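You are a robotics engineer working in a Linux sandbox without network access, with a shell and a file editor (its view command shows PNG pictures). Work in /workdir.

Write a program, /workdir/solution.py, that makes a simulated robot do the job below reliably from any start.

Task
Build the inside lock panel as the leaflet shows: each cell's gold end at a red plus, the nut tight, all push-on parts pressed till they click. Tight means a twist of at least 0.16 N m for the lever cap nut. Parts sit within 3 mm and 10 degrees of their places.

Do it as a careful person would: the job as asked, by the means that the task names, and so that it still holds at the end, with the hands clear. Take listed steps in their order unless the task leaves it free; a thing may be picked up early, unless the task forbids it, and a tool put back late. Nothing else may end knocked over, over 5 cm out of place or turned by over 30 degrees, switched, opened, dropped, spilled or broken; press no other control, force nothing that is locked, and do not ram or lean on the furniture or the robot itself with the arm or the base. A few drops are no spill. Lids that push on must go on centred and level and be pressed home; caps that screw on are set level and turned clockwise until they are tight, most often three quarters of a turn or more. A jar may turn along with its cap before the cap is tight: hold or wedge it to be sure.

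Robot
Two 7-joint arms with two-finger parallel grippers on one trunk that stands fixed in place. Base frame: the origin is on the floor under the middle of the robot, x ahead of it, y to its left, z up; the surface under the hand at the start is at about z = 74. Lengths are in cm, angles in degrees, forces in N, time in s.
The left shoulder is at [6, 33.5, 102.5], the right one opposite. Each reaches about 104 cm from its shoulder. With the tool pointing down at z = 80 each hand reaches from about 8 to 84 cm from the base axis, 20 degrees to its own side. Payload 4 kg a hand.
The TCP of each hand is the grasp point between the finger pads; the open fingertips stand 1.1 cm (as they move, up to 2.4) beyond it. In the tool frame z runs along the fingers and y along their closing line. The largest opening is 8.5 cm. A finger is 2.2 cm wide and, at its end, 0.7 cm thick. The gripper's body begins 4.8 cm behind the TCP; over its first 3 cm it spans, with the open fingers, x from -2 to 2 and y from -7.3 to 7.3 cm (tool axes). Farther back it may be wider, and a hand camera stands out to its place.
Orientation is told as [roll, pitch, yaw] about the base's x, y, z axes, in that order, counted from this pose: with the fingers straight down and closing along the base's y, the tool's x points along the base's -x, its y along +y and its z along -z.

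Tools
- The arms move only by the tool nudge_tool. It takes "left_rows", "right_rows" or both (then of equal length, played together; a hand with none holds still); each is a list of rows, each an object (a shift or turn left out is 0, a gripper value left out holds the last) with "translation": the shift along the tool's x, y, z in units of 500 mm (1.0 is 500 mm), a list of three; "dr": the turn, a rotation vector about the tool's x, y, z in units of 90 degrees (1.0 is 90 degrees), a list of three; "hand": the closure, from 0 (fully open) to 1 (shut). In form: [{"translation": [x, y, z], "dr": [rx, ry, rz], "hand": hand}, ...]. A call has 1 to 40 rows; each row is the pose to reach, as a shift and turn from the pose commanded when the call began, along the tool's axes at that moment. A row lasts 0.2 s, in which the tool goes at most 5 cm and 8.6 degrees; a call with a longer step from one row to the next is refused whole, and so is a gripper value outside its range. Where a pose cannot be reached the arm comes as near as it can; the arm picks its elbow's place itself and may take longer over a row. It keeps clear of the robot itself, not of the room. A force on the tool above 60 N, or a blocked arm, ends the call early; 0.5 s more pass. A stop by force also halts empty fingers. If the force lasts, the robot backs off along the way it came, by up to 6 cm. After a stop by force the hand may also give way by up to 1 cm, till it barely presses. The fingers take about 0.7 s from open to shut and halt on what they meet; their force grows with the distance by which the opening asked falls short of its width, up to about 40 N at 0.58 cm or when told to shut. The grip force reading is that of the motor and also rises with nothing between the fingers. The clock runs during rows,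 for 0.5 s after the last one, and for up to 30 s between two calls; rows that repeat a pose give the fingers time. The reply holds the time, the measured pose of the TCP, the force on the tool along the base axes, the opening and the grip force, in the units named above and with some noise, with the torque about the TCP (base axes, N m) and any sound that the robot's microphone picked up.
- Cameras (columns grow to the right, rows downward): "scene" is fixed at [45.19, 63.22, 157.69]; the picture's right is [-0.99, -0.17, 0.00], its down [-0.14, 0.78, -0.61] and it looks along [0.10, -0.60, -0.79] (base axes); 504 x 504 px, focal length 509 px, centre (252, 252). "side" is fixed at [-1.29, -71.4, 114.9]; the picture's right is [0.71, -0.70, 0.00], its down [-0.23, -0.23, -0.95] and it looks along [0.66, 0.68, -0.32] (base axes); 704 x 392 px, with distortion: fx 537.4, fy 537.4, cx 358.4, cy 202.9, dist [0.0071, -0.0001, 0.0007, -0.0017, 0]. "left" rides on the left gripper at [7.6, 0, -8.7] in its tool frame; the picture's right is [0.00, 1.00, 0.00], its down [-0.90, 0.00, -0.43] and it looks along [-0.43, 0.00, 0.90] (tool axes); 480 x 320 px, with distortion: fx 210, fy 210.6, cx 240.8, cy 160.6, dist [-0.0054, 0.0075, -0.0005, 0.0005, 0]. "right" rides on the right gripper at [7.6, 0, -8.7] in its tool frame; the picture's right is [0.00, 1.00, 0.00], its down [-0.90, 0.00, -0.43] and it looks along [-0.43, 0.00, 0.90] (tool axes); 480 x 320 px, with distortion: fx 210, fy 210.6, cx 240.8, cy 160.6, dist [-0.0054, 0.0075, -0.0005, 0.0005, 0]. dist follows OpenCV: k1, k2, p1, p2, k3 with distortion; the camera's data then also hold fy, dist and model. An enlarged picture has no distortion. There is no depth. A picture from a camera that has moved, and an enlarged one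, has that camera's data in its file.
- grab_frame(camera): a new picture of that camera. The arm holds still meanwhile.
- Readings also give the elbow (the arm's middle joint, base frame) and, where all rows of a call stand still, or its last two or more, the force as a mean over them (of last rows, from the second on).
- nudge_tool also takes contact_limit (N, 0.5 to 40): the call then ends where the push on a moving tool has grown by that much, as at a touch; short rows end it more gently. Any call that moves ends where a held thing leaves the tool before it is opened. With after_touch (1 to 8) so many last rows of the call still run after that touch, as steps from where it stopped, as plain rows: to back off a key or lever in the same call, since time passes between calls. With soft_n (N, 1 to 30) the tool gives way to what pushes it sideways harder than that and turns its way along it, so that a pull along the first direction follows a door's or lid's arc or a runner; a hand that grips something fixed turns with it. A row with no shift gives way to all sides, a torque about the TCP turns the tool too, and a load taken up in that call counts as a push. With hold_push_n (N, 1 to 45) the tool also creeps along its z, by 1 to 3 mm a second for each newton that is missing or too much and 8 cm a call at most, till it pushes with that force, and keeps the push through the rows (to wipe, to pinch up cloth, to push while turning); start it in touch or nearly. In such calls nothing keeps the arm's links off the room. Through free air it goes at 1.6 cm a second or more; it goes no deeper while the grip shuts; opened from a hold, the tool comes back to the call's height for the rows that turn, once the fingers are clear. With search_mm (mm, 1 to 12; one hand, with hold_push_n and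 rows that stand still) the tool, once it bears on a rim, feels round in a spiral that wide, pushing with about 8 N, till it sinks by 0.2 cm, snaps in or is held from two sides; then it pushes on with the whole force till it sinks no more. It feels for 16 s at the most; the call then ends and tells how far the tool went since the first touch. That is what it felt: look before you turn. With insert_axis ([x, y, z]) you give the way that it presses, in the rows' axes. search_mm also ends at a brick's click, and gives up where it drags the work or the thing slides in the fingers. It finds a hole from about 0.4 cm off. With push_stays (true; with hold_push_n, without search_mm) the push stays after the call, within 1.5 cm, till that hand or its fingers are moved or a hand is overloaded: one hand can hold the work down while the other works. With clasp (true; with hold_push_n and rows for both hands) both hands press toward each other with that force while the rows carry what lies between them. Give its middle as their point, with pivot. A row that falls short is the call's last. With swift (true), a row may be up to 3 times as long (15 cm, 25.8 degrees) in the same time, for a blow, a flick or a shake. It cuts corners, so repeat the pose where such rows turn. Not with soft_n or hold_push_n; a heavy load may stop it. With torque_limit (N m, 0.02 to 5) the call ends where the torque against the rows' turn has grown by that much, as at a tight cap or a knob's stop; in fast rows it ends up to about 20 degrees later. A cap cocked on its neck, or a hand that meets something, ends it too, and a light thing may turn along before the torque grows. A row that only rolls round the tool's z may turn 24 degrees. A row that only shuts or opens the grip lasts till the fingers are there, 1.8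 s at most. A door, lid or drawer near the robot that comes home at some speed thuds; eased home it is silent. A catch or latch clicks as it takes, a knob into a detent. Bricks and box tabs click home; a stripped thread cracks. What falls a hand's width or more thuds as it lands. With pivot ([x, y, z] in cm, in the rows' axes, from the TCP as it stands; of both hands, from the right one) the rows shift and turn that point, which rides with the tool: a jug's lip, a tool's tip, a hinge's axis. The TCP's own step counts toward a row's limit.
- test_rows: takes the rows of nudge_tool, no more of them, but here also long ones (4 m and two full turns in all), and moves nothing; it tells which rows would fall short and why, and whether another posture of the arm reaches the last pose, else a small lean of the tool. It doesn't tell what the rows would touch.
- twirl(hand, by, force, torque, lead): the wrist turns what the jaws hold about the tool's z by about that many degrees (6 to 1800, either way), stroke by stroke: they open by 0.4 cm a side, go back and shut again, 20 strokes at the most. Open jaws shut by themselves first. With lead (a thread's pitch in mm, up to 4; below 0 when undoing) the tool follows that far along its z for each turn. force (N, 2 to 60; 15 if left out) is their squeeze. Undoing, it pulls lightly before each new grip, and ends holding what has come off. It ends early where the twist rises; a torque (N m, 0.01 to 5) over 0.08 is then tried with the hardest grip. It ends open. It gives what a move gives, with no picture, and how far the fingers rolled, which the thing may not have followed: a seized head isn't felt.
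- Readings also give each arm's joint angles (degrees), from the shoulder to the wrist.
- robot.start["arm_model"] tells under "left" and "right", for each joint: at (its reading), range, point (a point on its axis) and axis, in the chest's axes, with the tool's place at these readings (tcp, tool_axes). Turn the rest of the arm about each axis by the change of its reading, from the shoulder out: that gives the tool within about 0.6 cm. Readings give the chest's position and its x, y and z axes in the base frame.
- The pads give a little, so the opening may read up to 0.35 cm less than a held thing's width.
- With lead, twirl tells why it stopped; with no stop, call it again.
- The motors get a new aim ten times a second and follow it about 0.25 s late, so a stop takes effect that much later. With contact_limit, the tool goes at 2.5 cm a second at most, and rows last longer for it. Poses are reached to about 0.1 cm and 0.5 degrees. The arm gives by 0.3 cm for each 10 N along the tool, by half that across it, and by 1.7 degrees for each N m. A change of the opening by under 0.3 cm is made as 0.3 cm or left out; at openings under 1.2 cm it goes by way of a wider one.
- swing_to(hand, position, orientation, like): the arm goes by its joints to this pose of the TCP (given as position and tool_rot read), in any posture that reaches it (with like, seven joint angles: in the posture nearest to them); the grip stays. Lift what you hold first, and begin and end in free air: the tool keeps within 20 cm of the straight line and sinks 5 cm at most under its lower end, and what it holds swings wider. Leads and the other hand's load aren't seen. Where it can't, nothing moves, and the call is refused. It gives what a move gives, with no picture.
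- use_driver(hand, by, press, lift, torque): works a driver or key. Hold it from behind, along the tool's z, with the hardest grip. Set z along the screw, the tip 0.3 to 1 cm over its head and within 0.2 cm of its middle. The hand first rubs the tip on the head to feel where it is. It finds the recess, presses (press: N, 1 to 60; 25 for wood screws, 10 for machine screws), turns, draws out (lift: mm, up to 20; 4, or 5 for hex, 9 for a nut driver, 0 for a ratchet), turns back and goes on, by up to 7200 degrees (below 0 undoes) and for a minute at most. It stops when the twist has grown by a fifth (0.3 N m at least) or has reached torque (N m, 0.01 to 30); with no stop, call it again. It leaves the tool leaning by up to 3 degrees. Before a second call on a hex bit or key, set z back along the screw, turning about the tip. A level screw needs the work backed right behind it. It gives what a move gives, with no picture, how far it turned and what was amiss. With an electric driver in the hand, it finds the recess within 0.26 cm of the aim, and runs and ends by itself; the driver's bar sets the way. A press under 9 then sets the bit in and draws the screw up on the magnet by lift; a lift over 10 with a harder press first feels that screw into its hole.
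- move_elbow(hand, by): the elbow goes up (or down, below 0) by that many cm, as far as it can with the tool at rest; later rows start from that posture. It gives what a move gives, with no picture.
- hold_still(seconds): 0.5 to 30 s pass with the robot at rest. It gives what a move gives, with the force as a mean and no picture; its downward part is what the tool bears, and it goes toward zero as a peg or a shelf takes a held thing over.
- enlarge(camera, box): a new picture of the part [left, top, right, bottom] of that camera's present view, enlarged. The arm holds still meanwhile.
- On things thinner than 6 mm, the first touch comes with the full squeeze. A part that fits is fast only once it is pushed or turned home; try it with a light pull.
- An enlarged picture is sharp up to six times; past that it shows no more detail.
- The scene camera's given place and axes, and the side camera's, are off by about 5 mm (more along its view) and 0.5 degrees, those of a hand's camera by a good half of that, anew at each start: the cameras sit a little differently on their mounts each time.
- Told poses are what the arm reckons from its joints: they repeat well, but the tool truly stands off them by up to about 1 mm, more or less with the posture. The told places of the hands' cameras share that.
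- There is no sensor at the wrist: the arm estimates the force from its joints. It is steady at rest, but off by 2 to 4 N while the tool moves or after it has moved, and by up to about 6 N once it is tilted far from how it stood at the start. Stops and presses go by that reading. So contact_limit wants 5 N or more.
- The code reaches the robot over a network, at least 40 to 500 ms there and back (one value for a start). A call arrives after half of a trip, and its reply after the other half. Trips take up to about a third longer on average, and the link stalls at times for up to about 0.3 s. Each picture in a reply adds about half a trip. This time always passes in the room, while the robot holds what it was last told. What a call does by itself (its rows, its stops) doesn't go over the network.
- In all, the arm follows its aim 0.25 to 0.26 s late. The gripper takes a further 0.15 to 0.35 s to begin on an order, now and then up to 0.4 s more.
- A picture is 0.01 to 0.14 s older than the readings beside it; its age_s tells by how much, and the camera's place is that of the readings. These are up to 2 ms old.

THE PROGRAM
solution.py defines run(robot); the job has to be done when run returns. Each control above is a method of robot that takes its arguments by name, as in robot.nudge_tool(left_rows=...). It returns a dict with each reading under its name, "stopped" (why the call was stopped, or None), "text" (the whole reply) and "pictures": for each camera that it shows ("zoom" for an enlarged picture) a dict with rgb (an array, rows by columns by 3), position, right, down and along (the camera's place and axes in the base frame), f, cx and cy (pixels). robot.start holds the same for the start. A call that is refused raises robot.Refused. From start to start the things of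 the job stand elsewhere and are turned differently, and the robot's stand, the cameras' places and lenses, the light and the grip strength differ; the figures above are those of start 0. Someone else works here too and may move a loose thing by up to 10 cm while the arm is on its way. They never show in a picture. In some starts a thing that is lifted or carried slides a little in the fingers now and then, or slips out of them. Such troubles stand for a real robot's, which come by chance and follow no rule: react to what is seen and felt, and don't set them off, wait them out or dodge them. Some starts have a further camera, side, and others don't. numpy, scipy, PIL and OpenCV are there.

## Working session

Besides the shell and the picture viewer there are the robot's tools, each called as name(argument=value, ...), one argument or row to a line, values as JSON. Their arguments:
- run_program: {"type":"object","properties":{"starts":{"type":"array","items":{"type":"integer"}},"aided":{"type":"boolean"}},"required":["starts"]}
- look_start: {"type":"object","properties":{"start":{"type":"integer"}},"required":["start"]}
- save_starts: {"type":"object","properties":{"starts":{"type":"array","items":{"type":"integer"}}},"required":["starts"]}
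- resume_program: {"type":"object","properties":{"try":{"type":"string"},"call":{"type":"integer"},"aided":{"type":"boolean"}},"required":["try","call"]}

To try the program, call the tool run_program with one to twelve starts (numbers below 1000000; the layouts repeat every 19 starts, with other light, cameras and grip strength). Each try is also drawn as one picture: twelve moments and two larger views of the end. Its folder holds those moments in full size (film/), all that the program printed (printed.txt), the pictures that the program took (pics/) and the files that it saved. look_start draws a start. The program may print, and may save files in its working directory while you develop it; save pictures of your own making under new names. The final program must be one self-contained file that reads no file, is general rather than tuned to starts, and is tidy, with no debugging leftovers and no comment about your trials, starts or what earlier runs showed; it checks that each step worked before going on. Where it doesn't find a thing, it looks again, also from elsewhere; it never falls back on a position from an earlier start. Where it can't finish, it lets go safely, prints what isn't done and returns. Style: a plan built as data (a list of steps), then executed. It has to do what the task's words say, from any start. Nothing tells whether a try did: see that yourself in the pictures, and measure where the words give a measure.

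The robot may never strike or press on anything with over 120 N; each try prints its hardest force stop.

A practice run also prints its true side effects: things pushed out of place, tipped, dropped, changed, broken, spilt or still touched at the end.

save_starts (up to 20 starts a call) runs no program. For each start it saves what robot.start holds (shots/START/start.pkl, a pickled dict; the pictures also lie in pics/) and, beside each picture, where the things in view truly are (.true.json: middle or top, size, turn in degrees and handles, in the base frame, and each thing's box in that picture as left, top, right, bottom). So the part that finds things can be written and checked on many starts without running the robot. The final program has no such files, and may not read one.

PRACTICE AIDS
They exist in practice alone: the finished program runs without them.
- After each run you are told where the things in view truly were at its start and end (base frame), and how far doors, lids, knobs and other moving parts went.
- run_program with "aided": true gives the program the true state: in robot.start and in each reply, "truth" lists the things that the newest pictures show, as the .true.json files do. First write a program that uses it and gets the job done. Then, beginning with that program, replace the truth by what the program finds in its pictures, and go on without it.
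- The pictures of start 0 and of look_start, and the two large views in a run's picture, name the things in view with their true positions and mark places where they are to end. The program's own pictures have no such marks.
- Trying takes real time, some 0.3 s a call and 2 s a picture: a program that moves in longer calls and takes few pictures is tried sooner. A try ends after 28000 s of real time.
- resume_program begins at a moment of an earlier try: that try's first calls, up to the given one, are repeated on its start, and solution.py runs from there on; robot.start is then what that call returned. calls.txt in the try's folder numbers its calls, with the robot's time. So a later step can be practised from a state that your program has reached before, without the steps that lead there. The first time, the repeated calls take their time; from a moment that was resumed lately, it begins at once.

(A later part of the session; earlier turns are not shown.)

```bash
cd /workdir && cat src/e_chart.py src/f_route.py
```

```text
# ---------------------------------------------------------------- the table from above

# Log ratios (red to green, blue to green) of each colour, once the table's own colour is divided out.
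HUES = {"green": (-0.7, -0.7), "orange": (0.7, -1.05), "gold": (0.5, -0.95), "brown": (0.65, -0.5),
        "red": (1.2, -0.25), "blue": (-0.22, 0.5)}
TABLE_TINT = np.exp((-0.16, 0.0, 0.11))
CHART_HEIGHT = 0.7


def table_colour(rgb):
    """The colour of the light blue table top in a picture."""
    pixels = rgb[::4, ::4].reshape(-1, 3) + 1.0
    red, green, blue = np.log(pixels).T
    plain = (green > np.log(50)) & (blue - green < 0.4) & (blue - green > -0.1) & (green - red < 0.55)
    if plain.sum() < 50:
        return np.median(pixels, axis=0)
    blueness = (blue - red)[plain]
    return np.median(pixels[plain][blueness > np.percentile(blueness, 88) - 0.12], axis=0)


def likeness(colour, relative):
    """How far colours relative to the table's are the named one, from 0 to 1; "other" is all that is not table."""
    red, green, blue = np.moveaxis(np.log((relative + 0.04) / 1.04), -1, 0)
    if colour == "dark":
        return np.clip((-0.15 - blue) / 0.5, 0, 1)
    if colour == "table":
        return 1 - likeness("other", relative)
    if colour == "other":
        off = np.maximum(np.hypot(red - green, blue - green) / 0.2, np.maximum(red / 0.45, -green / 1.1))
        return np.clip(3 * off - 1.3, 0, 1)
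    a, b = np.array(HUES[colour]) / np.dot(HUES[colour], HUES[colour])
    along, across = a * (red - green) + b * (blue - green), a * (blue - green) - b * (red - green)
    return np.clip((along - 1.5 * np.abs(across) - 0.2) / 0.3, 0, 1)


def colours_agree(kind, T, view):
    """The least share of any colour's probes that show it."""
    shares = [1.0]
    for colour, points in kind.probes.items():
        points = apply(T, points)
        points = points[view.shows(points)]
        if len(points):
            seen = view.colours(view.project(points)[None])
            seen[..., 0] *= np.where(seen[..., 0] > 250, 1.3, 1.0)  # An overexposed red is brighter than it reads.
            shares.append(likeness(colour, seen / (TABLE_TINT * table_colour(view.rgb)[1])).mean())
    return min(shares)


def measure(kind, T, view, span=0.8):
    """The pose of a thing that lies near T, and how well the picture confirms it."""
    middle = apply(T, kind.shape.middle)
    yaws = np.arange(-4, 5) * 10 / kind.shape.size if kind.period else [0]
    T = search(kind.shape, [about(middle, turn(Z, yaw)) @ T for yaw in yaws], view, span)[0]
    T = refine(kind.shape, T, [view], (0.3, 0.3, 0, 0, 0, 4 if kind.period else 0))
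    return T, agreement(kind.shape, T, [view]) * (colours_agree(kind, T, view) > 0.3)


def recognise(kind, view, spot, on_panel):
    """The best pose for a thing of this kind near a spot, and how well the picture confirms it."""
    if on_panel:
        ray = (view.eye - spot) / (view.eye - spot)[2]
        guesses = [shift(*spot + rise * ray) @ T for rise in np.arange(-2.8, 4.3, 0.7) for T in kind.looks(None)]
    else:
        guesses = [shift(*spot) @ T for T in kind.looks()]
    guesses = search(kind.shape, guesses, view, 2.0)[:15 if on_panel else 6]
    return max((measure(kind, T, view) for T in guesses), key=lambda result: result[1])


def triangulate(kind, T, views, on_panel):
    """From two views, the pose of a thing that may lie on or against another, and how well they confirm it."""
    middle = apply(T, kind.shape.middle)
    fits = [[measure(kind, about(middle, turn(Z, yaw)) @ T, view) for view in views] for yaw in (0, 180)]
    seeds, _ = zip(*max(fits, key=lambda fit: sum(share for _, share in fit)))
    spin = 4 if kind.period else 0
    level = refine(kind.shape, seeds[0], views, (0.3, 0.3, 0, 0, 0, spin), seeds=seeds)
    frame = shift(*middle) @ turn(Z, heading(seeds[0][:3, 0]))
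    tilts = (8, 8) if on_panel else (0, 8 * (kind is CELL))
    free = refine(kind.shape, seeds[0], views, (0.5, 0.5, 0.6, *tilts, spin), frame, seeds)
    rise = apply(free, kind.shape.middle)[2] - middle[2]
    gain = agreement(kind.shape, free, views) - agreement(kind.shape, level, views)
    least_rise, least_gain = (0.17, 0.0) if kind is CELL else (0.35, 0.25)
    T = free if on_panel or (rise > least_rise and gain > least_gain) else level
    return T, min(measure(kind, T, view)[1] for view in views)


def evidence(kind, T, views):
    """How much the pictures speak for a thing of this kind in this pose, to set against other kinds."""
    return sum(float(np.sum(confirmed(kind.shape, measure(kind, T, view)[0], [view]) - 0.35)) for view in views)


def disc(radius):
    return cv2.getStructuringElement(cv2.MORPH_ELLIPSE, (2 * round(radius) + 1,) * 2)


class Chart:
    """A plan view round a frame on the table, in colours relative to the table's own."""

    def __init__(self, frame, half_size, scale):
        self.frame, self.scale = frame, scale
        self.half = np.array(half_size) * scale
        self.x, self.y = np.meshgrid(np.arange(-self.half[0], self.half[0] + 1) / scale,
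                                     np.arange(self.half[1], -self.half[1] - 1, -1) / scale)
        self.colour = np.ones(self.x.shape + (3,), np.float32)
        self.slant = np.full(self.x.shape, np.inf)

    def view(self):
        x, y, z = self.frame[:3, :3].T
        return View(dict(position=self.frame[:3, 3] + 1000 * z, right=x, down=-y, along=-z, f=1000 * self.scale,
                         cx=self.half[0] + 0.5, cy=self.half[1] + 0.5, rgb=160 * np.minimum(self.colour, 2)), np.eye(4))

    def pixels(self, points):
        return self.half + apply(inverse(self.frame), points)[..., :2] * (self.scale, -self.scale)

    def at(self, values, points):
        col, row = np.clip(np.round(self.pixels(points)).astype(int), 0, 2 * self.half).T
        return values[row, col]

    def near(self, point, radius):
        x, y, _ = apply(inverse(self.frame), point)
        return np.hypot(self.x - x, self.y - y) < radius

    def footprint(self, shape, T, margin):
        mask = np.zeros(self.x.shape, np.uint8)
        for solid in shape.solids or shape.marks:
            cv2.fillConvexPoly(mask, cv2.convexHull(np.round(self.pixels(apply(T, solid))).astype(np.int32)), 1)
        return cv2.dilate(mask, disc(margin * self.scale)) > 0

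    def add(self, view, fresh=False):
        """Draw in what this view shows more from above than earlier ones; a fresh one prevails anyhow."""
        points = apply(self.frame, np.stack([self.x, self.y, np.full_like(self.x, CHART_HEIGHT)], -1))
        slant = np.linalg.norm((points - view.eye)[..., :2], axis=-1) / (view.eye[2] - points[..., 2])
        use = (slant < np.maximum(self.slant, 0.6 * fresh)) & (slant < 1.3)
        use[use] = view.shows(points[use])
        colours = view.colours(view.project(points)) / table_colour(view.rgb)
        bare = (use & (likeness("other", colours) < 1)).astype(np.float32)[..., None]
        shade, share = (cv2.blur(v, (8 * self.scale + 1,) * 2) + 0.03 for v in (colours * bare, bare.repeat(3, 2)))
        self.colour[use], self.slant[use] = (colours * share / shade)[use], slant[use]

    def newcomer(self, earlier, size):
        """The middle of a thing of this size that an earlier chart doesn't show, or None."""
        old, new = (np.log(cv2.blur(chart.colour, (3, 3)) + 0.15) for chart in (earlier, self))
        changed = np.maximum(new - cv2.dilate(old, disc(1)), cv2.erode(old, disc(1)) - new).max(2) > 0.15
        changed &= (self.slant < np.inf) & (earlier.slant < np.inf)
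        area = cv2.filter2D(changed.astype(np.float32), -1, disc(0.6 * size * self.scale).astype(np.float32))
        if area.max() < 0.4 * self.scale ** 2:
            return None
        spot = np.unravel_index(area.argmax(), area.shape)
        changed &= np.hypot(self.x - self.x[spot], self.y - self.y[spot]) < 0.7 * size
        return apply(self.frame, ((np.ptp(self.x[changed]) / 2 + self.x[changed].min()),
                                  (np.ptp(self.y[changed]) / 2 + self.y[changed].min()), CHART_HEIGHT))

    def best_match(self, kind, likely):
        """The score and the pose of the best match for a thing of this kind, with each place weighted as likely."""
        view = self.view()
        edges = [cv2.GaussianBlur(m, (0, 0), 0.8) for m in edge_maps(view, 1)]
        clues = {colour: cv2.blur(likeness(colour, self.colour).astype(np.float32), (3, 3)) for colour in kind.probes}
        poses = [self.frame @ T for T in kind.looks()]
        best, which = np.zeros(self.x.shape, np.float32), np.zeros(self.x.shape, int)
        for i, T in enumerate(poses):
            _, uv, normals = edges_of(kind.shape, T, view)
            score = slid_sum([edges[b] for b in direction_bins(normals)], uv, self.half) / len(uv)
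            for colour, points in kind.probes.items():
                score *= 0.1 + slid_sum([clues[colour]] * len(points), view.project(apply(T, points)), self.half) / len(points)
            which[score > best] = i
            best = np.maximum(best, score)
        best *= likely
        spot = np.unravel_index(best.argmax(), best.shape)
        return best[spot], shift(*self.frame[:3, :3] @ (self.x[spot], self.y[spot], 0.0)) @ poses[which[spot]]


class Table(Chart):
    """The chart round the panel, and how high things stand on it."""

    def __init__(self, panel):
        super().__init__(shift(*panel[:3, 3]), (32, 66), 8)
        self.level = panel[2, 3]
        self.fixed = np.zeros(self.x.shape, np.float32)
        for low, high in PANEL_BLOCKS:
            self.fixed[self.footprint(Shape([lattice(low, high, 50)]), panel, 0)] = high[2]
        self.open = self.fixed == 0
        self.others = self.things()
        self.raise_walls(0.0)

    def raise_walls(self, tall):
        self.heights = np.maximum(self.fixed, tall)
        self.headroom = cv2.dilate(np.maximum(self.heights, LOOSE_HEIGHT), disc(2 * self.scale)) + 1.5

    def things(self):
        """Where the colour is not the table's, or an edge shows."""
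        light = np.log(self.colour.mean(2) + 0.04)
        return (likeness("other", self.colour) > 0.5) | (cv2.morphologyEx(light, cv2.MORPH_GRADIENT, disc(1)) > 0.12)

    def news(self):
        """How much shows round each place that is not one of the other things known to lie there."""
        return cv2.blur((self.things() & self.open & ~self.others).astype(np.float32), (self.scale + 3,) * 2)

    def find_borders(self):
        """Tell the wide stretches that are not table: the floor in front, and the tall things at the back."""
        things = (self.things() & (self.fixed == 0)).astype(np.uint8)
        wide = cv2.morphologyEx(cv2.morphologyEx(things, cv2.MORPH_CLOSE, disc(3)), cv2.MORPH_OPEN, disc(4.5 * self.scale))
        front = self.x[0, (things.mean(0) > 0.45) & (self.x[0] < -10)].max(initial=-22)
        self.open = (wide == 0) & (self.fixed == 0) & (np.abs(self.y) < 63) & (self.x > front) & (self.x < 28)
        wide |= cv2.dilate(wide, disc(2 * self.scale)) & things
        back = cv2.dilate(wide * ((self.x > 12) & (np.abs(self.y) < 62)) | (self.x > 28), disc(0.6 * self.scale))
        self.raise_walls(np.minimum(3.0 * cv2.distanceTransform(back, cv2.DIST_L2, 5) / self.scale, 27))

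    def on_panel(self, kind, T):
        return bool(self.at(self.fixed, apply(T, kind.shape.middle)))

    def erase(self, kind, T):
        self.colour[self.footprint(kind.shape, T, 0.5)] = 1.0

    def clears(self, points, poses):
        """Whether these points of a hand pass well over everything in each of the poses."""
        points = np.vstack([apply(T, points) for T in poses])
        return bool(np.all(points[:, 2] - self.level > self.at(self.headroom, points)))

    def room(self, bare):
        return cv2.distanceTransform(bare.astype(np.uint8), cv2.DIST_L2, 5) / self.scale

    def free_spots(self, radius):
        """A few places near the panel with this much bare table round them."""
        room = self.room(self.open & ~self.things())
        worth = np.where(room > radius, 4 * np.minimum(room, radius + 5) - np.hypot(self.x + 8, self.y), -np.inf)
        spots = []
        while len(spots) < 7 and worth.max() > -np.inf:
            spot = np.unravel_index(worth.argmax(), worth.shape)
            spots.append(self.frame @ shift(self.x[spot], self.y[spot]))
            worth[self.near(spots[-1][:3, 3], 9)] = -np.inf
        return spots


# ---------------------------------------------------------------- choosing holds

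STOP_COST = 2.0


@dataclass(eq=False)
class Hold:
    """A way to hold a part: the tool's pose in the part's frame, the width between the fingers, and whether it fits so."""
    tool: np.ndarray
    width: float
    fits: bool

    def __post_init__(self):
        self.tool = self.tool @ DOWN @ shift(z=-tip_length(self.width))
        self.opening = min(self.width + 1.1, FULL_OPENING)
        self.points = np.vstack([hand_points(self.opening), lattice((-1.1, 0, 0), (1.1, 0, tip_length(self.width)), 3)])


@dataclass(eq=False)
class Load:
    """A part in a hand, with its pose in the tool frame, and whether it is held fast by its seat too."""
    kind: Kind
    hold: Hold
    pose: np.ndarray
    fast: bool = False


def holds_of(kind):
    holds = []
    if kind.grip:
        width, tips, across = kind.grip
        holds = [Hold(shift(z=tips) @ turn(Z, across + flip), width, True) for flip in (0, 180)]
    # Tilted fingers reach farther, and can roll a part over. They take a low part with their lower corner.
    tilts, corner = (0, 15, 25, 35), 0.7
    if len(kind.rests) > 1 or kind.tipped is not None:
        tilts, corner = (0, 15, 35, 55), 0.0 if kind.shape.size > 3 else 0.4
    for rest, sides in kind.rests:
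        for (across, width, *aside), flip, tilt in itertools.product(sides, (0, 180), np.union1d(tilts, np.negative(tilts))):
            tips = turn(Z, across) @ shift(*aside, z=0.2 + (1.1 - corner) * abs(math.sin(math.radians(tilt))))
            tool = tips @ turn(Z, flip) @ turn(Y, tilt) @ shift(x=-corner * np.sign(tilt))
            holds.append(Hold(inverse(rest) @ tool, width, False))
    return holds


class Route:
    """Chooses the arm and the hold for a part, and where to set it down if no hold takes it straight to its seat."""

    def __init__(self, table, arms, kind, T, failed):
        self.table, self.kind, self.start, self.failed = table, kind, T, failed
        self.options = list(itertools.product(arms, holds_of(kind)))
        top = apply(T, kind.shape.corners)[:, 2].max() - table.level
        others = table.things() & table.open & ~table.footprint(kind.shape, T, max(0.55, 0.3 * top))
        self.crowding = np.clip(1 - table.room(~others) / 0.8, 0, 1)

    def reach_cost(self, arm, T):
        tilt = angle(T[:3, 2], -Z)
        ease = min(arm.ease(T), arm.ease(shift(z=8) @ T)) if tilt < 62 else 0
        if ease <= 0:
            return np.inf
        tries = sum(a is arm and distance(T, P) < 12 and turn_between(T, P) < 20 for a, P in self.failed)
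        return 2 * (1 - ease) ** 2 + tilt / 50 + abs(arm.posture(T)[1][6]) / 600 + 1.5 * tries

    def cost(self, arm, hold, T):
        cost = self.reach_cost(arm, T @ hold.tool)
        if cost == np.inf:
            return cost
        points = apply(T @ hold.tool, hold.points)
        height = points[:, 2] - self.table.level
        depth = np.maximum(self.table.at(self.table.heights, points) - height, 0)
        if self.table.on_panel(self.kind, T):
            return cost + 0.03 * depth.sum()
        if height.min() < -0.05 or depth.max() > 1.5:
            return np.inf
        crowding = self.table.at(self.crowding, points[height < LOOSE_HEIGHT])
        return cost + 10 * depth.max() + 3 * crowding.max(initial=0) + 0.02 * crowding.sum()

    def costs(self, T):
        """For each option, its least cost with the part lying at T, and the twin of T that has it."""
        twins = self.kind.twins(T)
        table = np.array([[self.cost(arm, hold, P) for P in twins] for arm, hold in self.options])
        return table.min(1), [twins[i] for i in table.argmin(1)]

    def places(self, margin, poses):
        """These poses, at each of a few free spots on the table."""
        return [spot @ T for spot in self.table.free_spots(self.kind.shape.size / 2 + margin) for T in poses]

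    def last_leg(self, arm, hold, seat, ends):
        """The cost of ending with this hold, and where: at the seat, or for a fallen part tipped over at one of the ends."""
        if self.kind.tipped is None:
            return self.reach_cost(arm, seat @ hold.tool) if hold.fits else np.inf, seat
        drop = max(0.0, 0.1 - apply(self.kind.tipped @ hold.tool, hold.points)[:, 2].min())
        ends = [shift(z=drop) @ T for T in ends if drop < 0.6]
        return min(((self.cost(arm, hold, T) + 2 * drop, T) for T in ends), key=lambda end: end[0], default=(np.inf, None))

    def first_leg(self, seat):
        """The arm, the hold, the part's pose for that hold, where to take it, and whether this leg is the last."""
        here, twins = self.costs(self.start)
        ends = [] if self.kind.tipped is None else self.places(3, [turn(Z, yaw) @ self.kind.tipped for yaw in range(0, 360, 30)])
        final, ends = zip(*(self.last_leg(arm, hold, seat, ends) for arm, hold in self.options))
        value, targets = np.array(final), ends
        if (here + final).min() > here.min() + STOP_COST:
            stops = [self.costs(T) for T in self.places(2, self.kind.ways_to_lie(30))]
            there = np.array([costs for costs, _ in stops]).reshape(-1, len(final))
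            for _ in range(3 * bool(stops)):
                via = there + (there + value).min(1, keepdims=True) + STOP_COST
                value = np.minimum(final, via.min(0))
                targets = [ends[i] if final[i] <= value[i] else stops[k][1][i] for i, k in enumerate(via.argmin(0))]
        best = int((here + value).argmin())
        if here[best] + value[best] == np.inf:
            raise Trouble(f"no hand can take the {self.kind.name} where it lies")
        return *self.options[best], twins[best], targets[best], final[best] <= value[best]

    def way_down(self, arm, hold):
        """The best pose in which to leave the held part on the table."""
        poses = self.places(3, self.kind.ways_to_lie(30))
        costs = [self.cost(arm, hold, T) for T in poses]
        if min(costs, default=np.inf) == np.inf:
            raise Trouble(f"there is no room to put the {self.kind.name} down")
        return poses[int(np.argmin(costs))]
```

```bash
cd /workdir && cat src/g_work.py src/h_plan.py
```

```text
# ---------------------------------------------------------------- moving about and finding things

class Bench:
    """The arms, and what they have seen of the table."""

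    def __init__(self, robot):
        self.link = Link(robot)
        self.arms = [Arm(self.link, "right"), Arm(self.link, "left")]
        self.panel = self.shell = shift(54, 0, TABLE_HEIGHT)
        self.table = Table(self.panel)
        self.polarity, self.aim = [], None

    def travel(self, arm, goal):
        """Go to the goal by the lowest way that clears everything, with the other arm out of the way."""
        self.aim = arm, goal
        for other in self.arms:
            if other is not arm and distance(other.pose, other.rest) > 2:
                self.cross(other, other.rest)
        self.cross(arm, goal)

    def cross(self, arm, goal):
        points = hand_points(arm.opening)
        if arm.load:
            points = np.vstack([points, apply(arm.load.pose, lattice(*arm.load.kind.shape.box, 2))])
        for height in self.table.level + np.arange(6, 40, 2):
            start, end = arm.raised(arm.pose, height), arm.raised(goal, height)
            if self.table.clears(points, arm.arc(start, end)):
                break
        stopped = distance(arm.pose, start) > 0.1 and arm.move(start, 2.5)
        stopped = stopped or arm.swing(end)
        stopped = stopped or distance(end, goal) > 0.1 and arm.move(goal, 2.0, contact_limit=12)
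        if stopped:
            raise Trouble(f"the {arm.name} hand was stopped on its way: {stopped}")

    def nearer_arm(self, point):
        return self.arms[bool(point[1] > self.panel[1, 3])]

    def hover(self, arm, target, span, yaws=None, lean=(0.0, 0.0, 0.0)):
        """Bring the arm's camera `span` from the target; False if no pose for that is free and within reach."""
        if yaws is None:
            yaws = sorted(range(0, 360, 30), key=lambda yaw: abs(wrap(yaw - arm.yaw)))
        for T in arm.viewpoints(target, span, yaws, lean):
            if self.table.clears(hand_points(arm.opening), [T]):
                self.travel(arm, T)
                return True
        return False

    def read_polarity(self, panel, view):
        """On which side of each slot its red plus is."""
        chart = Chart(panel @ shift(y=np.mean(SLOTS), z=SIGN_Z - CHART_HEIGHT), (3, 5), 12)
        chart.add(view)
        _, _, sizes, middles = cv2.connectedComponentsWithStats((likeness("red", chart.colour) > 0.5).astype(np.uint8))
        signs = [(row, col) for (col, row), size in zip(middles[1:], sizes[1:, 4]) if size > 0.2 * chart.scale ** 2]
        return [1 if col > chart.half[0] else -1 for _, col in sorted(signs, reverse=True)]

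    def find_panel(self):
        """Find the board, and by the plus signs which end has the cell bay."""
        chart = Chart(self.panel, (32, 40), 4)
        for arm in self.arms:
            for y in (-18, 2):
                if self.hover(arm, apply(self.panel, (0, arm.side * y, 0)), 44, [arm.side * 90]):
                    chart.add(arm.picture([30, 0, 450, 280]))
            _, board = chart.best_match(BOARD, chart.slant < np.inf)
            for panel in sorted(BOARD.twins(board), key=lambda T: -T[1, 1]):
                self.table = Table(panel)
                bay = apply(panel, (0, BAY, 3))
                if self.hover(arm, bay, 24, [arm.side * yaw for yaw in (90, 75, 105)]):
                    self.polarity = self.read_polarity(panel, arm.look(bay, 7))
                    if len(self.polarity) == len(SLOTS):
                        self.panel = panel
                        return
        raise Trouble("the panel was not found")

    def calibrate(self, arm):
        """Look at the panel from several sides; gives its pose as this arm has it, and sets the camera's mount."""
        for y in (9, 7.5, 10.5):
            views = []
            for end, yaw, lean in ((-1, 90, 0), (1, 90, 22), (1, 180, 0), (-1, 180, -22), (-1, 270, 0), (1, 270, 22)):
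                target = apply(self.panel, (0, end * y, 3))
                yaws = [arm.side * (yaw + k) for k in (0, -15, 15)]
                if self.hover(arm, target, 24, yaws, np.cross(Z, arm.outward(target)) * lean * arm.side):
                    views.append(arm.look(apply(self.panel, rectangle(4, 7, 3, y=end * y)), 0.2))
            if len(views) >= 4:
                panel, mount, shares = calibrate(panel_shape(self.polarity), self.panel, views)
                if sorted(shares)[1] > 0.55:
                    arm.mount = mount
                    return panel
        raise Trouble(f"the {arm.name} camera did not see the panel well enough")

    def survey(self, arm):
        """Chart this arm's half of the table."""
        for x, y in ((-11, 50), (-11, 30), (-11, 10), (11, 10), (11, 30), (11, 50)):
            if self.hover(arm, apply(self.table.frame, (x, arm.side * y, 0)), 38, [arm.side * 90]):
                self.table.add(arm.picture([100, 0, 380, 187]), fresh=True)

    def prepare(self):
        right, left = self.arms
        for arm in self.arms:
            arm.move(arm.raised(arm.pose, TABLE_HEIGHT + 30))
        self.find_panel()
        self.panel = self.shell = self.calibrate(right)
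        self.table = Table(self.panel)
        self.survey(right)
        left.offset = (self.panel - self.calibrate(left))[:3, 3]
        self.survey(left)
        self.table.find_borders()

    def look_round(self, point):
        """Chart anew what lies round this point."""
        spot = np.array([point[0], point[1], self.table.level])
        for arm in sorted(self.arms, key=lambda arm: arm is not self.nearer_arm(spot)):
            if self.hover(arm, spot, 34):
                self.table.add(arm.look(spot, 16), fresh=True)
                return

    def examine(self, kinds, spot, on_panel=False):
        """Which of these kinds lies at the spot and in what pose, from two close views; None if none does."""
        arm = self.nearer_arm(spot)
        if not self.hover(arm, spot, 24):
            return None
        margin = kinds[0].shape.size / 2 + 3.5
        views = [arm.look(spot, margin)]
        self.table.add(views[0], fresh=True)
        found = [(kind, T) for kind in kinds for T, share in [recognise(kind, views[0], spot, on_panel)] if share >= kind.sure]
        if not found:
            return None
        kind, T = found[0]
        across = turn(Z, heading(T[:3, 0]) + 90)[:3, 0]
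        asides = [shift(*step) @ arm.pose for step in (9 * across, -9 * across, 8 * X, -8 * X, 8 * Y, -8 * Y)]
        aside = next((P for P in asides if arm.ease(P) > 0 and self.table.clears(hand_points(arm.opening), [P])), None)
        if aside is not None and not arm.move(aside):
            views.append(arm.look(apply(T, kind.shape.middle), margin))
            found = [(kind, *triangulate(kind, T, views, on_panel)) for kind, T in found]
            found = [(kind, T) for kind, T, share in found if share > 0.8 * kind.sure]
        return max(found, key=lambda option: evidence(*option, views) + 5 * (option[0] is kinds[0]), default=None)

    def overview(self, arm):
        """A chart of the top of the panel, which this arm always takes from the same place."""
        chart = Chart(self.panel @ shift(z=3.5 - CHART_HEIGHT), (6, 19), 8)
        if self.hover(arm, apply(self.panel, 3.5 * Z), 30, (180, 165, 195, 0)):
            chart.add(arm.look(apply(self.panel, rectangle(6, 19, 3.5))))
        return chart

    def find_on_panel(self, part, arm, earlier):
        """How and where a part lies that has come onto the panel since the earlier overview; None if it hasn't."""
        spot = self.overview(arm).newcomer(earlier, part.shape.size)
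        return None if spot is None else self.examine([part] + part.fallen, spot, on_panel=True)

    def find(self, part):
        """How and where a loose part lies. Where it has newly turned up, it may have fallen over."""
        table = self.table
        for survey in (False, True):
            for arm in self.arms if survey else ():
                self.survey(arm)
            untried = table.open.copy()
            for _ in range(4):
                news = table.news()
                matches = [(*table.best_match(part, untried * (0.6 + news)), part)]
                if news.max() > 0.5:
                    matches += [(*table.best_match(kind, untried * 1.6 * news), kind) for kind in part.fallen]
                _, T, kind = max(matches, key=lambda match: match[0])
                spot = np.array([*apply(T, kind.shape.middle)[:2], table.level])
                found = self.examine([part] + part.fallen if table.at(news, spot) > 0.5 else [part], spot)
                if found:
                    table.others &= ~table.footprint(found[0].shape, found[1], 1.0)
                    return found
                untried &= ~table.near(spot, 1.5)
                self.look_round(spot)
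        raise Trouble(f"the {part.name} was not found")


# ---------------------------------------------------------------- handling parts

NUT_TORQUE = 0.3


class Builder(Bench):
    def __init__(self, robot):
        super().__init__(robot)
        self.fitted, self.busy = [], None

    def confirm(self, arm, kind, T):
        """The pose of the part under the hand, which must still be there."""
        T, share = measure(kind, T, arm.look(apply(T, kind.shape.corners), 1.2))
        if share < 0.75 * kind.sure:
            raise Trouble(f"the {kind.name} is not where it was seen")
        return T

    def pick(self, arm, hold, kind, T):
        arm.grip(hold.opening)
        self.travel(arm, shift(z=7) @ T @ hold.tool)
        T = self.confirm(arm, kind, T)
        arm.settle(shift(z=LOOSE_HEIGHT) @ T @ hold.tool)
        arm.move(T @ hold.tool, 0.4, contact_limit=7)
        T = self.confirm(arm, kind, T)
        if distance(arm.pose, T @ hold.tool) > (0.35 if hold.fits else 0.6):
            raise Trouble(f"the fingers did not get round the {kind.name}")
        arm.grip(0)
        if abs(arm.opening - hold.width) > 0.25:
            raise Trouble(f"the fingers did not close on the {kind.name}")
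        seen, meant = inverse(arm.pose) @ T, inverse(hold.tool)
        x, _, z = apply(seen, kind.shape.middle) - apply(meant, kind.shape.middle)
        arm.load = Load(kind, hold, shift(x, 0, z) @ meant)
        self.table.erase(kind, T)
        arm.load.fast = self.table.on_panel(kind, T) and self.holds_fast(arm)
        if not arm.load.fast:
            arm.move(shift(z=3) @ arm.pose, 1.0)
            self.inspect(arm)

    def feel_load(self, arm):
        if abs(arm.opening - arm.load.hold.width) > 0.3:
            raise Trouble(f"the {arm.load.kind.name} has slipped from the fingers")

    def inspect(self, arm):
        """Measure how the part sits in the fingers."""
        self.feel_load(arm)
        load = arm.load
        kind, T = load.kind, arm.pose @ load.pose
        view = arm.look(apply(T, kind.shape.corners), 0.8)
        pads = arm.pose @ shift(z=tip_length(arm.opening) - 0.4)
        seeds = search(kind.shape, [T], view, 0.5, pads[:3, :2].T)
        T = refine(kind.shape, T, [view], (0.3, 0.3, 0.05, 0.5, 2, 3 if kind.period else 0), pads, seeds)
        if agreement(kind.shape, T, [view]) < 0.7 * kind.sure:
            raise Trouble(f"the {kind.name} has shifted in the fingers")
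        load.pose = inverse(arm.pose) @ T

    def release(self, arm, room):
        arm.grip(arm.load.hold.width + room)
        arm.load = None

    def set_down(self, arm, T):
        """Leave the part in this pose on the table."""
        self.travel(arm, shift(z=3) @ T @ inverse(arm.load.pose))
        self.inspect(arm)
        goal = T @ inverse(arm.load.pose)
        arm.settle(shift(z=0.8) @ goal)
        arm.move(shift(z=-0.05) @ goal, 0.12, contact_limit=6)
        self.release(arm, 1.1)
        arm.move(shift(z=5) @ arm.pose, 1.0)

    def align(self, arm, step):
        """Measure the shell by the marks round a seat, as it has some play on its board."""
        marks = panel_shape(self.polarity).marks + [BAY_LEDGE]
        marks += [apply(done.seat, mark) for done in self.fitted for mark in done.kind.shape.marks]
        x, y, _ = step.seat[:3, 3]
        view = arm.look(apply(self.shell, rectangle(3, 9.5, 3.5, x, y)), 0.3)
        view.blockers += [(self.shell @ done.seat, *np.subtract(done.kind.shape.box, 0.05 * Z)) for done in self.fitted]
        view.blockers.append((arm.pose @ arm.load.pose, *np.add(step.kind.shape.box, [[-0.1], [0.1]])))
        self.shell = refine(Shape(marks=marks), self.shell, [view], (0.1, 0.1, 0, 0, 0, 0.15), self.shell @ shift(x, y))

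    def insert(self, arm, step):
        """Lower the part onto its seat."""
        self.travel(arm, shift(z=step.clear + 2.5) @ self.panel @ step.seat @ inverse(arm.load.pose))
        for attempt in range(3):
            self.inspect(arm)
            self.align(arm, step)
            goal = self.shell @ step.seat @ inverse(arm.load.pose)
            arm.move(shift(z=step.clear) @ goal, 0.8, contact_limit=8)
            if arm.pose[2, 3] - goal[2, 3] < step.clear + 0.3:
                arm.settle(shift(z=step.clear) @ goal)
                arm.move(shift(z=step.rides - 0.1) @ goal, 0.15, contact_limit=6)
            if arm.pose[2, 3] - goal[2, 3] > step.rides + 0.25 or (step.finish == "screw" and attempt):
                arm.push(10, search_mm=3)
            self.feel_load(arm)
            on = arm.pose[2, 3] - goal[2, 3] < step.rides + 0.25 or self.link.clicked
            if on and step.finish != "screw":
                return
            if on:
                arm.push(5)
                arm.move(about((arm.pose @ arm.load.pose)[:3, 3], turn(Z, -50)) @ arm.pose)
            if self.holds_fast(arm):
                return
            arm.move(shift(z=goal[2, 3] + step.clear + 2.5 - arm.pose[2, 3]) @ arm.pose, 0.8)
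        raise Trouble(f"the {step.kind.name} does not go onto its seat")

    def holds_fast(self, arm):
        """Whether the held part stays on its seat against a light pull. If not, it is left just off the seat."""
        low = arm.pose[2, 3]
        for _ in range(14):
            arm.move(shift(z=0.15) @ arm.pose)
            if arm.reading("force")[2] < -5:
                arm.push(3)
                return True
            if arm.pose[2, 3] - low > 0.6:
                break
        return False

    def touch(self, arm, step, seat):
        """Set the shut fingertips on the part; gives the pose that they have when it is home."""
        top = apply(seat, (0, 0, step.kind.shape.box[1][2]))
        home = tool_pose(top + tip_length(0) * Z, arm.yaw)
        arm.move(shift(z=step.rides + 1.2) @ home, 0.8)
        arm.grip(0)
        arm.settle(shift(z=step.rides + 0.8) @ home)
        arm.move(shift(z=-0.4) @ home, 0.15, contact_limit=6)
        return home

    def press(self, arm, step, seat):
        """Press the part home with the fingertips, harder step by step."""
        home = self.touch(arm, step, seat)
        for _ in range(20):
            arm.move(shift(z=-0.17) @ arm.pose, 0.1)
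            force, height = arm.reading("force")[2], arm.pose[2, 3] - home[2, 3]
            if force > (18 if self.link.clicked else 28 if step.finish == "push" and height < 0.1 else 49):
                break
        arm.move(shift(z=5) @ arm.pose, 1.0)
        if abs(height) > 0.25 or (step.finish == "click" and not self.link.clicked):
            raise Trouble(f"the {step.kind.name} did not go home")

    def screw(self, arm, step, seat):
        """Turn the nut on till a second try at the full twist hardly moves it, and feel that it is down."""
        self.release(arm, step.room)
        for _ in range(7):
            arm.move(tool_pose(apply(seat, (0, 0, 0.55 + tip_length(NUT.grip[0]))), arm.yaw), 0.2, contact_limit=8)
            reply = self.link.call("twirl", hand=arm.name, by=900, force=20, lead=1.0, torque=NUT_TORQUE)
            tight = "torque asked" in (reply["stopped"] or "") and abs(reply["fingers rolled"]) < 25
            if tight or arm.opening < NUT.grip[0] - 0.5:
                break
        home = self.touch(arm, step, seat)
        height = arm.pose[2, 3] - home[2, 3]
        arm.move(shift(z=4) @ arm.pose, 1.0)
        if not tight or abs(height) > 0.3:
            raise Trouble("the nut did not come tight")

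    def fetch(self, step, kind, T, failed):
        """Get the part into a hand that can fit it, standing it up first if it has fallen over; gives that arm."""
        for _ in range(10):
            arm, hold, T, goal, last = Route(self.table, self.arms, kind, T, failed).first_leg(self.panel @ step.seat)
            self.busy = arm
            self.pick(arm, hold, kind, T)
            if arm.load.fast or (last and kind is step.kind):
                return arm
            self.set_down(arm, goal)
            T = goal
            if last:
                self.recover(failed)
                kind, T = self.find(step.kind)
                if kind is not step.kind and T[:2, 2] @ goal[:2, 2] < -0.5:  # Its two ends look much alike.
                    T = about(apply(T, kind.shape.middle), turn(Z, 180)) @ T
        raise Trouble(f"no way was found to take the {step.kind.name} to its seat")

    def finish(self, arm, step, seat):
        if step.finish == "screw":
            return self.screw(arm, step, seat)
        if step.finish != "push":
            arm.push(12 if step.finish == "click" else 8)
        self.release(arm, step.room)
        if step.finish == "lay":
            arm.move(shift(z=5) @ arm.pose, 1.0)
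        else:
            self.press(arm, step, seat)

    def let_go(self, arm, failed):
        """Put down what the hand still holds, and lift it clear; gives the place that it was at."""
        if arm.load:
            arm.grip(0)
        if arm.load and arm.opening > 0.3 and not arm.load.fast:
            kind, hold = arm.load.kind, arm.load.hold
            goal = Route(self.table, [arm], kind, arm.pose @ arm.load.pose, failed).way_down(arm, hold) @ hold.tool
            self.travel(arm, shift(z=4) @ goal)
            arm.move(shift(z=-0.1) @ goal, 0.2, contact_limit=6)
        arm.load = None
        arm.grip(min(arm.opening + 1.0, FULL_OPENING))
        place = arm.pose[:3, 3]
        arm.move(arm.raised(arm.pose, place[2] + 5), 1.0)
        return place

    def recover(self, failed):
        """Free the hand that was at work, and look at the place where it left the part."""
        if self.busy:
            place = self.let_go(self.busy, failed)
            self.busy = None
            self.look_round(place)

    def fit(self, step):
        failed = []
        self.table.others = self.table.things()
        witness = self.aim[0]
        before = self.overview(witness)
        for _ in range(9):
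            try:
                self.recover(failed)
                dropped = self.find_on_panel(step.kind, witness, before) if failed else None
                arm = self.fetch(step, *(dropped or self.find(step.kind)), failed)
                if not arm.load.fast:
                    self.link.clicked = False
                    self.insert(arm, step)
                self.finish(arm, step, self.shell @ step.seat)
                self.fitted.append(step)
                self.busy = None
                return
            except Trouble as trouble:
                print(f"Trouble: {trouble}.")
                failed.append(self.aim)
        raise Trouble(f"the {step.kind.name} could not be fitted")

    def withdraw(self):
        """Put down whatever is still held, and take both hands away."""
        for arm in sorted(self.arms, key=lambda arm: arm is not self.busy):
            try:
                if arm is self.busy:
                    self.let_go(arm, [self.aim])
                self.cross(arm, arm.rest)
            except Trouble as trouble:
                print(f"The {arm.name} hand stays where it is, as {trouble}.")


# ---------------------------------------------------------------- the plan

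@dataclass(eq=False)
class Step:
    """Fitting one part.

    seat: where it ends, in the panel's frame.
    clear: the height over the seat down to which it touches nothing.
    rides: the height over the seat at which it first comes to rest.
    finish: "lay" it on, "push" it home, press it till it gives a "click", or "screw" it tight.
    room: by how much the fingers may open there.
    """
    kind: Kind
    seat: np.ndarray
    clear: float
    rides: float
    finish: str
    room: float = 1.0


def make_plan(polarity):
    """The leaflet's steps in their order."""
    cells = [Step(CELL, shift(0, y, 2.58) @ turn(Z, 90 - 90 * side), 1.7, 0.95, "push", 0.4) for y, side in zip(SLOTS, polarity)]
    return [
        Step(MODULE, shift(0, SOCKET, 1.33), 1.5, 0.5, "click", 0.6),
        *cells,
        Step(COVER, shift(0, BAY, 3.2), 1.3, 0.15, "click"),
        Step(LARGE_RING, shift(0, SPINDLE, 3.5), 1.6, 0.0, "lay"),
        Step(MEDIUM_RING, shift(0, BLADE, 3.5), 1.8, 0.0, "lay"),
        Step(SMALL_RING, shift(0, PIN, 3.5), 1.8, 0.0, "lay"),
        Step(LENS, shift(0, LAMP, 3.5), 1.1, 0.1, "click"),
        Step(BUTTON, shift(0, PIN, 4.3), 1.2, 0.1, "click"),
        Step(TURN_PIECE, shift(0, BLADE, 4.3), 1.2, 0.15, "click"),
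        Step(LEVER, shift(0, SPINDLE, 4.3), 4.2, 0.05, "lay"),
        Step(NUT, shift(0, SPINDLE, 6.7), 1.9, 0.62, "screw"),
    ]


def run(robot):
    builder = Builder(robot)
    try:
        builder.prepare()
        for step in make_plan(builder.polarity):
            builder.fit(step)
    except Trouble as trouble:
        left = make_plan(builder.polarity or [1] * len(SLOTS))[len(builder.fitted):]
        print(f"Stopped, as {trouble}. Not fitted: {', '.join(step.kind.name for step in left)}.")
    builder.withdraw()
```

View /workdir/start0/pics/000_scene.png

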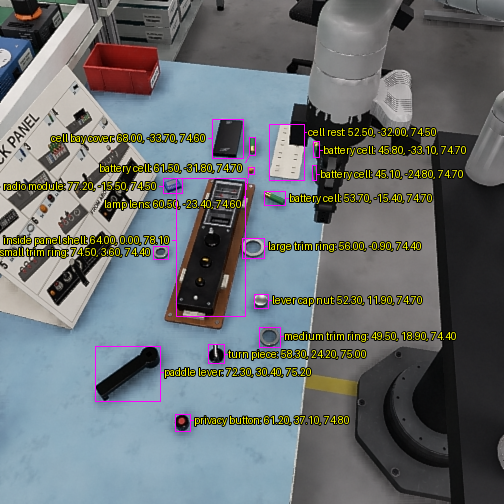

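```bash
cd /workdir && ls runs | tail -30; cat inj.py; cat st.py; cat lg.sh; cat vw.py; cat dev.py; diff -r src src_bak_031 | head -150
```

```text
028_start18
028_start7
029_start0
029_start14
029_start18
029_start7
030_start19
030_start20
030_start21
030_start22
030_start23
030_start24
030_start25
030_start26
030_start27
030_start28
031_start23
031_start29
031_start30
031_start31
031_start32
031_start33
031_start34
031_start35
031_start36
031_start37
032_start40
032_start45
032_start50
032_start55
import re,sys,glob
for f in sorted(glob.glob(f'runs/{sys.argv[1]}_*/log.txt')):
    print('==',f[5:-8]); cur=None
    for l in open(f):
        l=re.sub(r' +',' ',l.strip()).replace('[ ','[').replace(' ]',']'); t,_,r=l.partition(' ')
        if r.startswith('INJECT'): cur=[r[12:].split(' [')[0].split()[-1]+('@' if '[0. 0. 0.]' in r else ''),t]
        elif cur is None:
            if r.startswith(('GAVE','Traceback')): print('   ',l)
        elif r.startswith('TRUTH'): m=re.match(r'TRUTH \[(.*?)\] tilt (\S+)',r); cur.append('('+' '.join(f'{float(x):.1f}' for x in m[1].split())+f') t{float(m[2]):.0f}')
        elif r.startswith('newcomer'): cur.append('N-' if 'None' in r else 'N+')
        elif r.startswith('PRINT') and 'injected' not in r: cur.append('!'+re.sub(r'.*(was not found|not where|get round|close on|shifted|slipped|stopped|go home|onto its|no hand|tight|no room|no way).*',r'\1',r).split()[-1])
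        elif r.startswith('picked'): cur.append('p')
        elif r.startswith(('DONE','GAVE')): print(' ',*cur,r[:4]); cur=None
import re,sys,glob,numpy as np,collections
np.set_printoptions(precision=2,suppress=True,linewidth=200)
S=collections.defaultdict(lambda:collections.defaultdict(list))
for f in sorted(sum((glob.glob(f'runs/{r}_*/log.txt') for r in sys.argv[1:]),[])):
    L=open(f).read().split('\n'); cur=collections.defaultdict(list); mode=''
    for l in L:
        w=l.split()
        if len(w)<2: continue
        if w[1] in('PICK','INSERT','PRESS','SCREW','HOLDS_FAST','RECOVER','FIND','SET_DOWN'): mode=w[1]; cur['n'+mode].append(1)
        if w[1]=='confirm' and '#' in l: cur['confirm'].append(float(w[-1]))
        if w[1]=='inspect' and ' ag ' in l: cur['inspect'].append(float(w[w.index('ag')+1]))
        if w[1]=='align' and ' ag ' in l: cur['align'].append(float(w[-1]))
        if 'search_mm' in l: cur['search'].append(1)
        m=re.search(r"tip \[(.*?)\] F \[(.*?)\]",l)
        if m and mode=='PRESS': cur['F'].append(float(m[2].split(',')[2]))
        if m and 'hold_push_n' in l and mode in('INSERT',): cur['z'].append(float(m[1].split()[2]))
        if 'twirl' in l: cur['twirl'].append(1)
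        if w[1]=='DONE':
            k=' '.join(w[2:])
            for q in('confirm','inspect','align'): S[k][q].append(min(cur[q]))
            for q in('nPICK','search','nHOLDS_FAST','twirl'): S[k][q].append(len(cur[q]))
            if cur['F']: S[k]['F'].append(max(cur['F']))
            cur=collections.defaultdict(list)
for k,s in S.items():
    print(f'{k:17s}',' '.join(f"{q} {np.sort(s[q])[:3]}" for q in('confirm','inspect','align')),'picks',np.bincount(s['nPICK']),'search',sum(s['search']),'pull',sum(s['nHOLDS_FAST']),'F',s['F'] and np.percentile(s['F'],[0,50,100]).round())
#!/bin/sh
# lg.sh run from to : compact log
awk -v a=$2 -v b=$3 '$1>=a && $1<=b' runs/$1/log.txt | grep -E "${4:-INJECT|TRUTH|recogn|triang|route|TROUBLE|picked|stopped|DONE}" | grep -v -E "(pick|set_down|insert) TROUBLE|recognise.* 0.0$|recognise.* 0.[1-3][0-9]?$" | sed -E 's/ cpu.*//; s/ +/ /g; s/privacy |lamp |lever cap |radio //; s/ fits (True|False)//; s/\[ ?(-?[0-9.]+) (-?[0-9.]+) (-?[0-9.]+) [^]]*\]/[\1 \2 \3]/; s/recognise/rec/; s/triangulate/tri/' | cut -c1-110
# usage: vw.py run:n,n,... [run:n...]   (n = call number, or a tag)
from dev import *
K={k.name:k for k in list(globals().values()) if isinstance(k,Kind)}
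ims=[]; sc=0.7
for arg in sys.argv[1:]:
    if ':' not in arg: sc=float(arg); continue
    run,sel=arg.split(':'); sel=sel.split(','); d=load(f'runs/{run}/data.pkl')
    for v in d['views']:
        if str(v['n']) in sel or v['tag'] in sel:
            w=mkview(v,v['mount'])
            if 'panel' in v:
                w.blockers=v['blockers']; S=Shape(marks=v['marks']); im=draw(w,S,v['panel'])
            else: im=draw(w,[k for n,k in K.items() if v['kind'].startswith(n) and (n!='cell' or 'cover' not in v['kind'])][0].shape,v['P']) if 'P' in v else bgr(w)
            ims.append(label(im,f"{run[4:]} {v['n']} {v['tag']}"))
grid(ims,4 if sc>0.55 else 6,sc=sc)
import pickle,glob,os,time,sys
for _f in sorted(glob.glob('/workdir/src/[a-z]_*.py')): exec(compile(open(_f).read(),_f,'exec'))
def mkview(d,mount=np.eye(4)):
    t=d['told']; pic=dict(position=t[:3,3],right=t[:3,0],down=t[:3,1],along=t[:3,2],f=d['f'],cx=d['centre'][0]+.5,cy=d['centre'][1]+.5,rgb=d['rgb'])
    v=View(pic,mount,[(d['tool'],*b) for b in finger_boxes(d['opening'])]); v.d=d; return v
def load(p): return pickle.load(open(p,'rb'))
def grid(ims,cols,out='view/m.png',sc=1.0):
    h=max(m.shape[0] for m in ims); w=max(m.shape[1] for m in ims); rows=(len(ims)+cols-1)//cols
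    W=np.zeros((rows*h,cols*w,3),np.uint8)
    for i,m in enumerate(ims): W[(i//cols)*h:(i//cols)*h+m.shape[0],(i%cols)*w:(i%cols)*w+m.shape[1]]=m if m.ndim==3 else m[...,None]
    cv2.imwrite(out,cv2.resize(W,None,fx=sc,fy=sc,interpolation=cv2.INTER_AREA) if sc!=1 else W)
def bgr(v): return np.ascontiguousarray(v.rgb.astype(np.uint8)[:,:,::-1])
def label(im,t): cv2.putText(im,str(t),(3,14),0,0.5,(0,255,255),1,cv2.LINE_AA); return im
def draw(view,shape,T,im=None):
    im=bgr(view) if im is None else im
    p,f,n,w,o=match_edges(shape,T,view,3.0); uv=view.project(apply(T,p))
    for q,ww,oo in zip(uv,w,o): cv2.circle(im,tuple(np.round(q*8).astype(int)),7,(0,255,0) if ww>.2 and abs(oo)<1.5 else (0,0,255),-1,cv2.LINE_AA,3)
    return im
diff -r src/b_parts.py src_bak_031/b_parts.py
36,37c36
<     rests: the poses in which it lies on the table, each with the places that the fingers can take it by:
<         their turn, its width there, and optionally a shift to the side of their closing line.
---
>     rests: the poses in which it lies on the table, each with the (turn, width) pairs that the fingers can take it by.
57c56
<     def looks(self, rests=1):
---
>     def looks(self):
59c58
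<         return self.ways_to_lie(min(15, 60 / self.shape.size), rests)
---
>         return self.ways_to_lie(min(15, 60 / self.shape.size), 1)
97,98c96
<     {"other": [(x, 0, 2.3) for x in (1, -1.5, -3.5, -5.5, -7.5, -9.5)]}, 360, (3.2, 0.5, 0),
<     upright((0, 3.2), (0, 2.35, -4.5)))
---
>     {"other": [(x, 0, 2.3) for x in (1, -1.5, -3.5, -5.5, -7.5, -9.5)]}, 360, (3.2, 0.5, 0), upright((0, 3.2)))
103,104c101
<     {"dark": stack(rectangle(2.2, 5.6, 1.3), rectangle(2.2, 2.0, 1.3))}, 180, (5.8, 0.45, 90),
<     upright((90, 5.8), (90, 5.8, 4.0)))
---
>     {"dark": stack(rectangle(2.2, 5.6, 1.3), rectangle(2.2, 2.0, 1.3))}, 180, (5.8, 0.45, 90), upright((90, 5.8)))
diff -r src/e_chart.py src_bak_031/e_chart.py
9d8
< CHART_HEIGHT = 0.7
60,68c59,62
< def recognise(kind, view, spot, on_panel):
<     """The best pose for a thing of this kind near a spot, and how well the picture confirms it."""
<     if on_panel:
<         ray = (view.eye - spot) / (view.eye - spot)[2]
<         guesses = [shift(*spot + rise * ray) @ T for rise in np.arange(-2.8, 4.3, 0.7) for T in kind.looks(None)]
<     else:
<         guesses = [shift(*spot) @ T for T in kind.looks()]
<     guesses = search(kind.shape, guesses, view, 2.0)[:15 if on_panel else 6]
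<     return max((measure(kind, T, view) for T in guesses), key=lambda result: result[1])
---
> def recognise(kind, view, spot):
>     """The best pose for a thing of this kind near a spot on the table, and how well the picture confirms it."""
>     guesses = search(kind.shape, [shift(*spot) @ T for T in kind.looks()], view, 2.0)
>     return max((measure(kind, T, view) for T in guesses[:6]), key=lambda result: result[1])
71c65
< def triangulate(kind, T, views, on_panel):
---
> def triangulate(kind, T, views):
75c69
<     seeds, _ = zip(*max(fits, key=lambda fit: sum(share for _, share in fit)))
---
>     seeds, shares = zip(*max(fits, key=lambda fit: sum(share for _, share in fit)))
79,80c73
<     tilts = (8, 8) if on_panel else (0, 8 * (kind is CELL))
<     free = refine(kind.shape, seeds[0], views, (0.5, 0.5, 0.6, *tilts, spin), frame, seeds)
---
>     free = refine(kind.shape, seeds[0], views, (0.5, 0.5, 0.6, 0, 8 * (kind is CELL), spin), frame, seeds)
84c77
<     T = free if on_panel or (rise > least_rise and gain > least_gain) else level
---
>     T = free if rise > least_rise and gain > least_gain else level
132c125
<         points = apply(self.frame, np.stack([self.x, self.y, np.full_like(self.x, CHART_HEIGHT)], -1))
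---
>         points = apply(self.frame, np.stack([self.x, self.y, np.full_like(self.x, 0.7)], -1))
141,153d133
<     def newcomer(self, earlier, size):
<         """The middle of a thing of this size that an earlier chart doesn't show, or None."""
<         old, new = (np.log(cv2.blur(chart.colour, (3, 3)) + 0.15) for chart in (earlier, self))
<         changed = np.maximum(new - cv2.dilate(old, disc(1)), cv2.erode(old, disc(1)) - new).max(2) > 0.15
<         changed &= (self.slant < np.inf) & (earlier.slant < np.inf)
<         area = cv2.filter2D(changed.astype(np.float32), -1, disc(0.6 * size * self.scale).astype(np.float32))
<         if area.max() < 0.4 * self.scale ** 2:
<             return None
<         spot = np.unravel_index(area.argmax(), area.shape)
<         changed &= np.hypot(self.x - self.x[spot], self.y - self.y[spot]) < 0.7 * size
<         return apply(self.frame, ((np.ptp(self.x[changed]) / 2 + self.x[changed].min()),
<                                   (np.ptp(self.y[changed]) / 2 + self.y[changed].min()), CHART_HEIGHT))
< 
208,210d187
< 
<     def on_panel(self, kind, T):
<         return bool(self.at(self.fixed, apply(T, kind.shape.middle)))
diff -r src/f_route.py src_bak_031/f_route.py
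23c23
<     """A part in a hand, with its pose in the tool frame, and whether it is held fast by its seat too."""
---
>     """A part in a hand, with its pose in the tool frame."""
27d26
<     fast: bool = False
40,42c39,41
<         for (across, width, *aside), flip, tilt in itertools.product(sides, (0, 180), np.union1d(tilts, np.negative(tilts))):
<             tips = turn(Z, across) @ shift(*aside, z=0.2 + (1.1 - corner) * abs(math.sin(math.radians(tilt))))
<             tool = tips @ turn(Z, flip) @ turn(Y, tilt) @ shift(x=-corner * np.sign(tilt))
---
>         for (across, width), flip, tilt in itertools.product(sides, (0, 180), np.union1d(tilts, np.negative(tilts))):
>             tips = shift(z=0.2 + (1.1 - corner) * abs(math.sin(math.radians(tilt))))
>             tool = tips @ turn(Z, across + flip) @ turn(Y, tilt) @ shift(x=-corner * np.sign(tilt))
71,74c70,71
<         depth = np.maximum(self.table.at(self.table.heights, points) - height, 0)
<         if self.table.on_panel(self.kind, T):
<             return cost + 0.03 * depth.sum()
<         if height.min() < -0.05 or depth.max() > 1.5:
---
>         depth = (self.table.at(self.table.heights, points) - height).max()
>         if height.min() < -0.05 or depth > 1.5:
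77c74
<         return cost + 10 * depth.max() + 3 * crowding.max(initial=0) + 0.02 * crowding.sum()
---
>         return cost + 10 * max(depth, 0) + 3 * crowding.max(initial=0) + 0.02 * crowding.sum()
diff -r src/g_work.py src_bak_031/g_work.py
52c52
<         chart = Chart(panel @ shift(y=np.mean(SLOTS), z=SIGN_Z - CHART_HEIGHT), (3, 5), 12)
---
>         chart = Chart(panel @ shift(y=np.mean(SLOTS), z=SIGN_Z - 0.7), (3, 5), 12)
118c118
<     def examine(self, kinds, spot, on_panel=False):
---
>     def examine(self, kinds, spot):
126c126
<         found = [(kind, T) for kind in kinds for T, share in [recognise(kind, views[0], spot, on_panel)] if share >= kind.sure]
---
>         found = [(kind, T) for kind in kinds for T, share in [recognise(kind, views[0], spot)] if share >= kind.sure]
135,149c135,136
<             found = [(kind, *triangulate(kind, T, views, on_panel)) for kind, T in found]
<             found = [(kind, T) for kind, T, share in found if share > 0.8 * kind.sure]
<         return max(found, key=lambda option: evidence(*option, views) + 5 * (option[0] is kinds[0]), default=None)
< 
<     def overview(self, arm):
<         """A chart of the top of the panel, which this arm always takes from the same place."""
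<         chart = Chart(self.panel @ shift(z=3.5 - CHART_HEIGHT), (6, 19), 8)
<         if self.hover(arm, apply(self.panel, 3.5 * Z), 30, (180, 165, 195, 0)):
<             chart.add(arm.look(apply(self.panel, rectangle(6, 19, 3.5))))
<         return chart
< 
<     def find_on_panel(self, part, arm, earlier):
<         """How and where a part lies that has come onto the panel since the earlier overview; None if it hasn't."""
<         spot = self.overview(arm).newcomer(earlier, part.shape.size)
<         return None if spot is None else self.examine([part] + part.fallen, spot, on_panel=True)
---
>             found = [(kind, P) for kind, T in found for P, share in [triangulate(kind, T, views)] if share > 0.8 * kind.sure]
>         return max(found, key=lambda option: evidence(*option, views), default=None)
207,210c194,195
<         arm.load.fast = self.table.on_panel(kind, T) and self.holds_fast(arm)
<         if not arm.load.fast:
<             arm.move(shift(z=3) @ arm.pose, 1.0)
<             self.inspect(arm)
---
>         arm.move(shift(z=3) @ arm.pose, 1.0)
>         self.inspect(arm)
254,255c239,241
<         """Lower the part onto its seat."""
```

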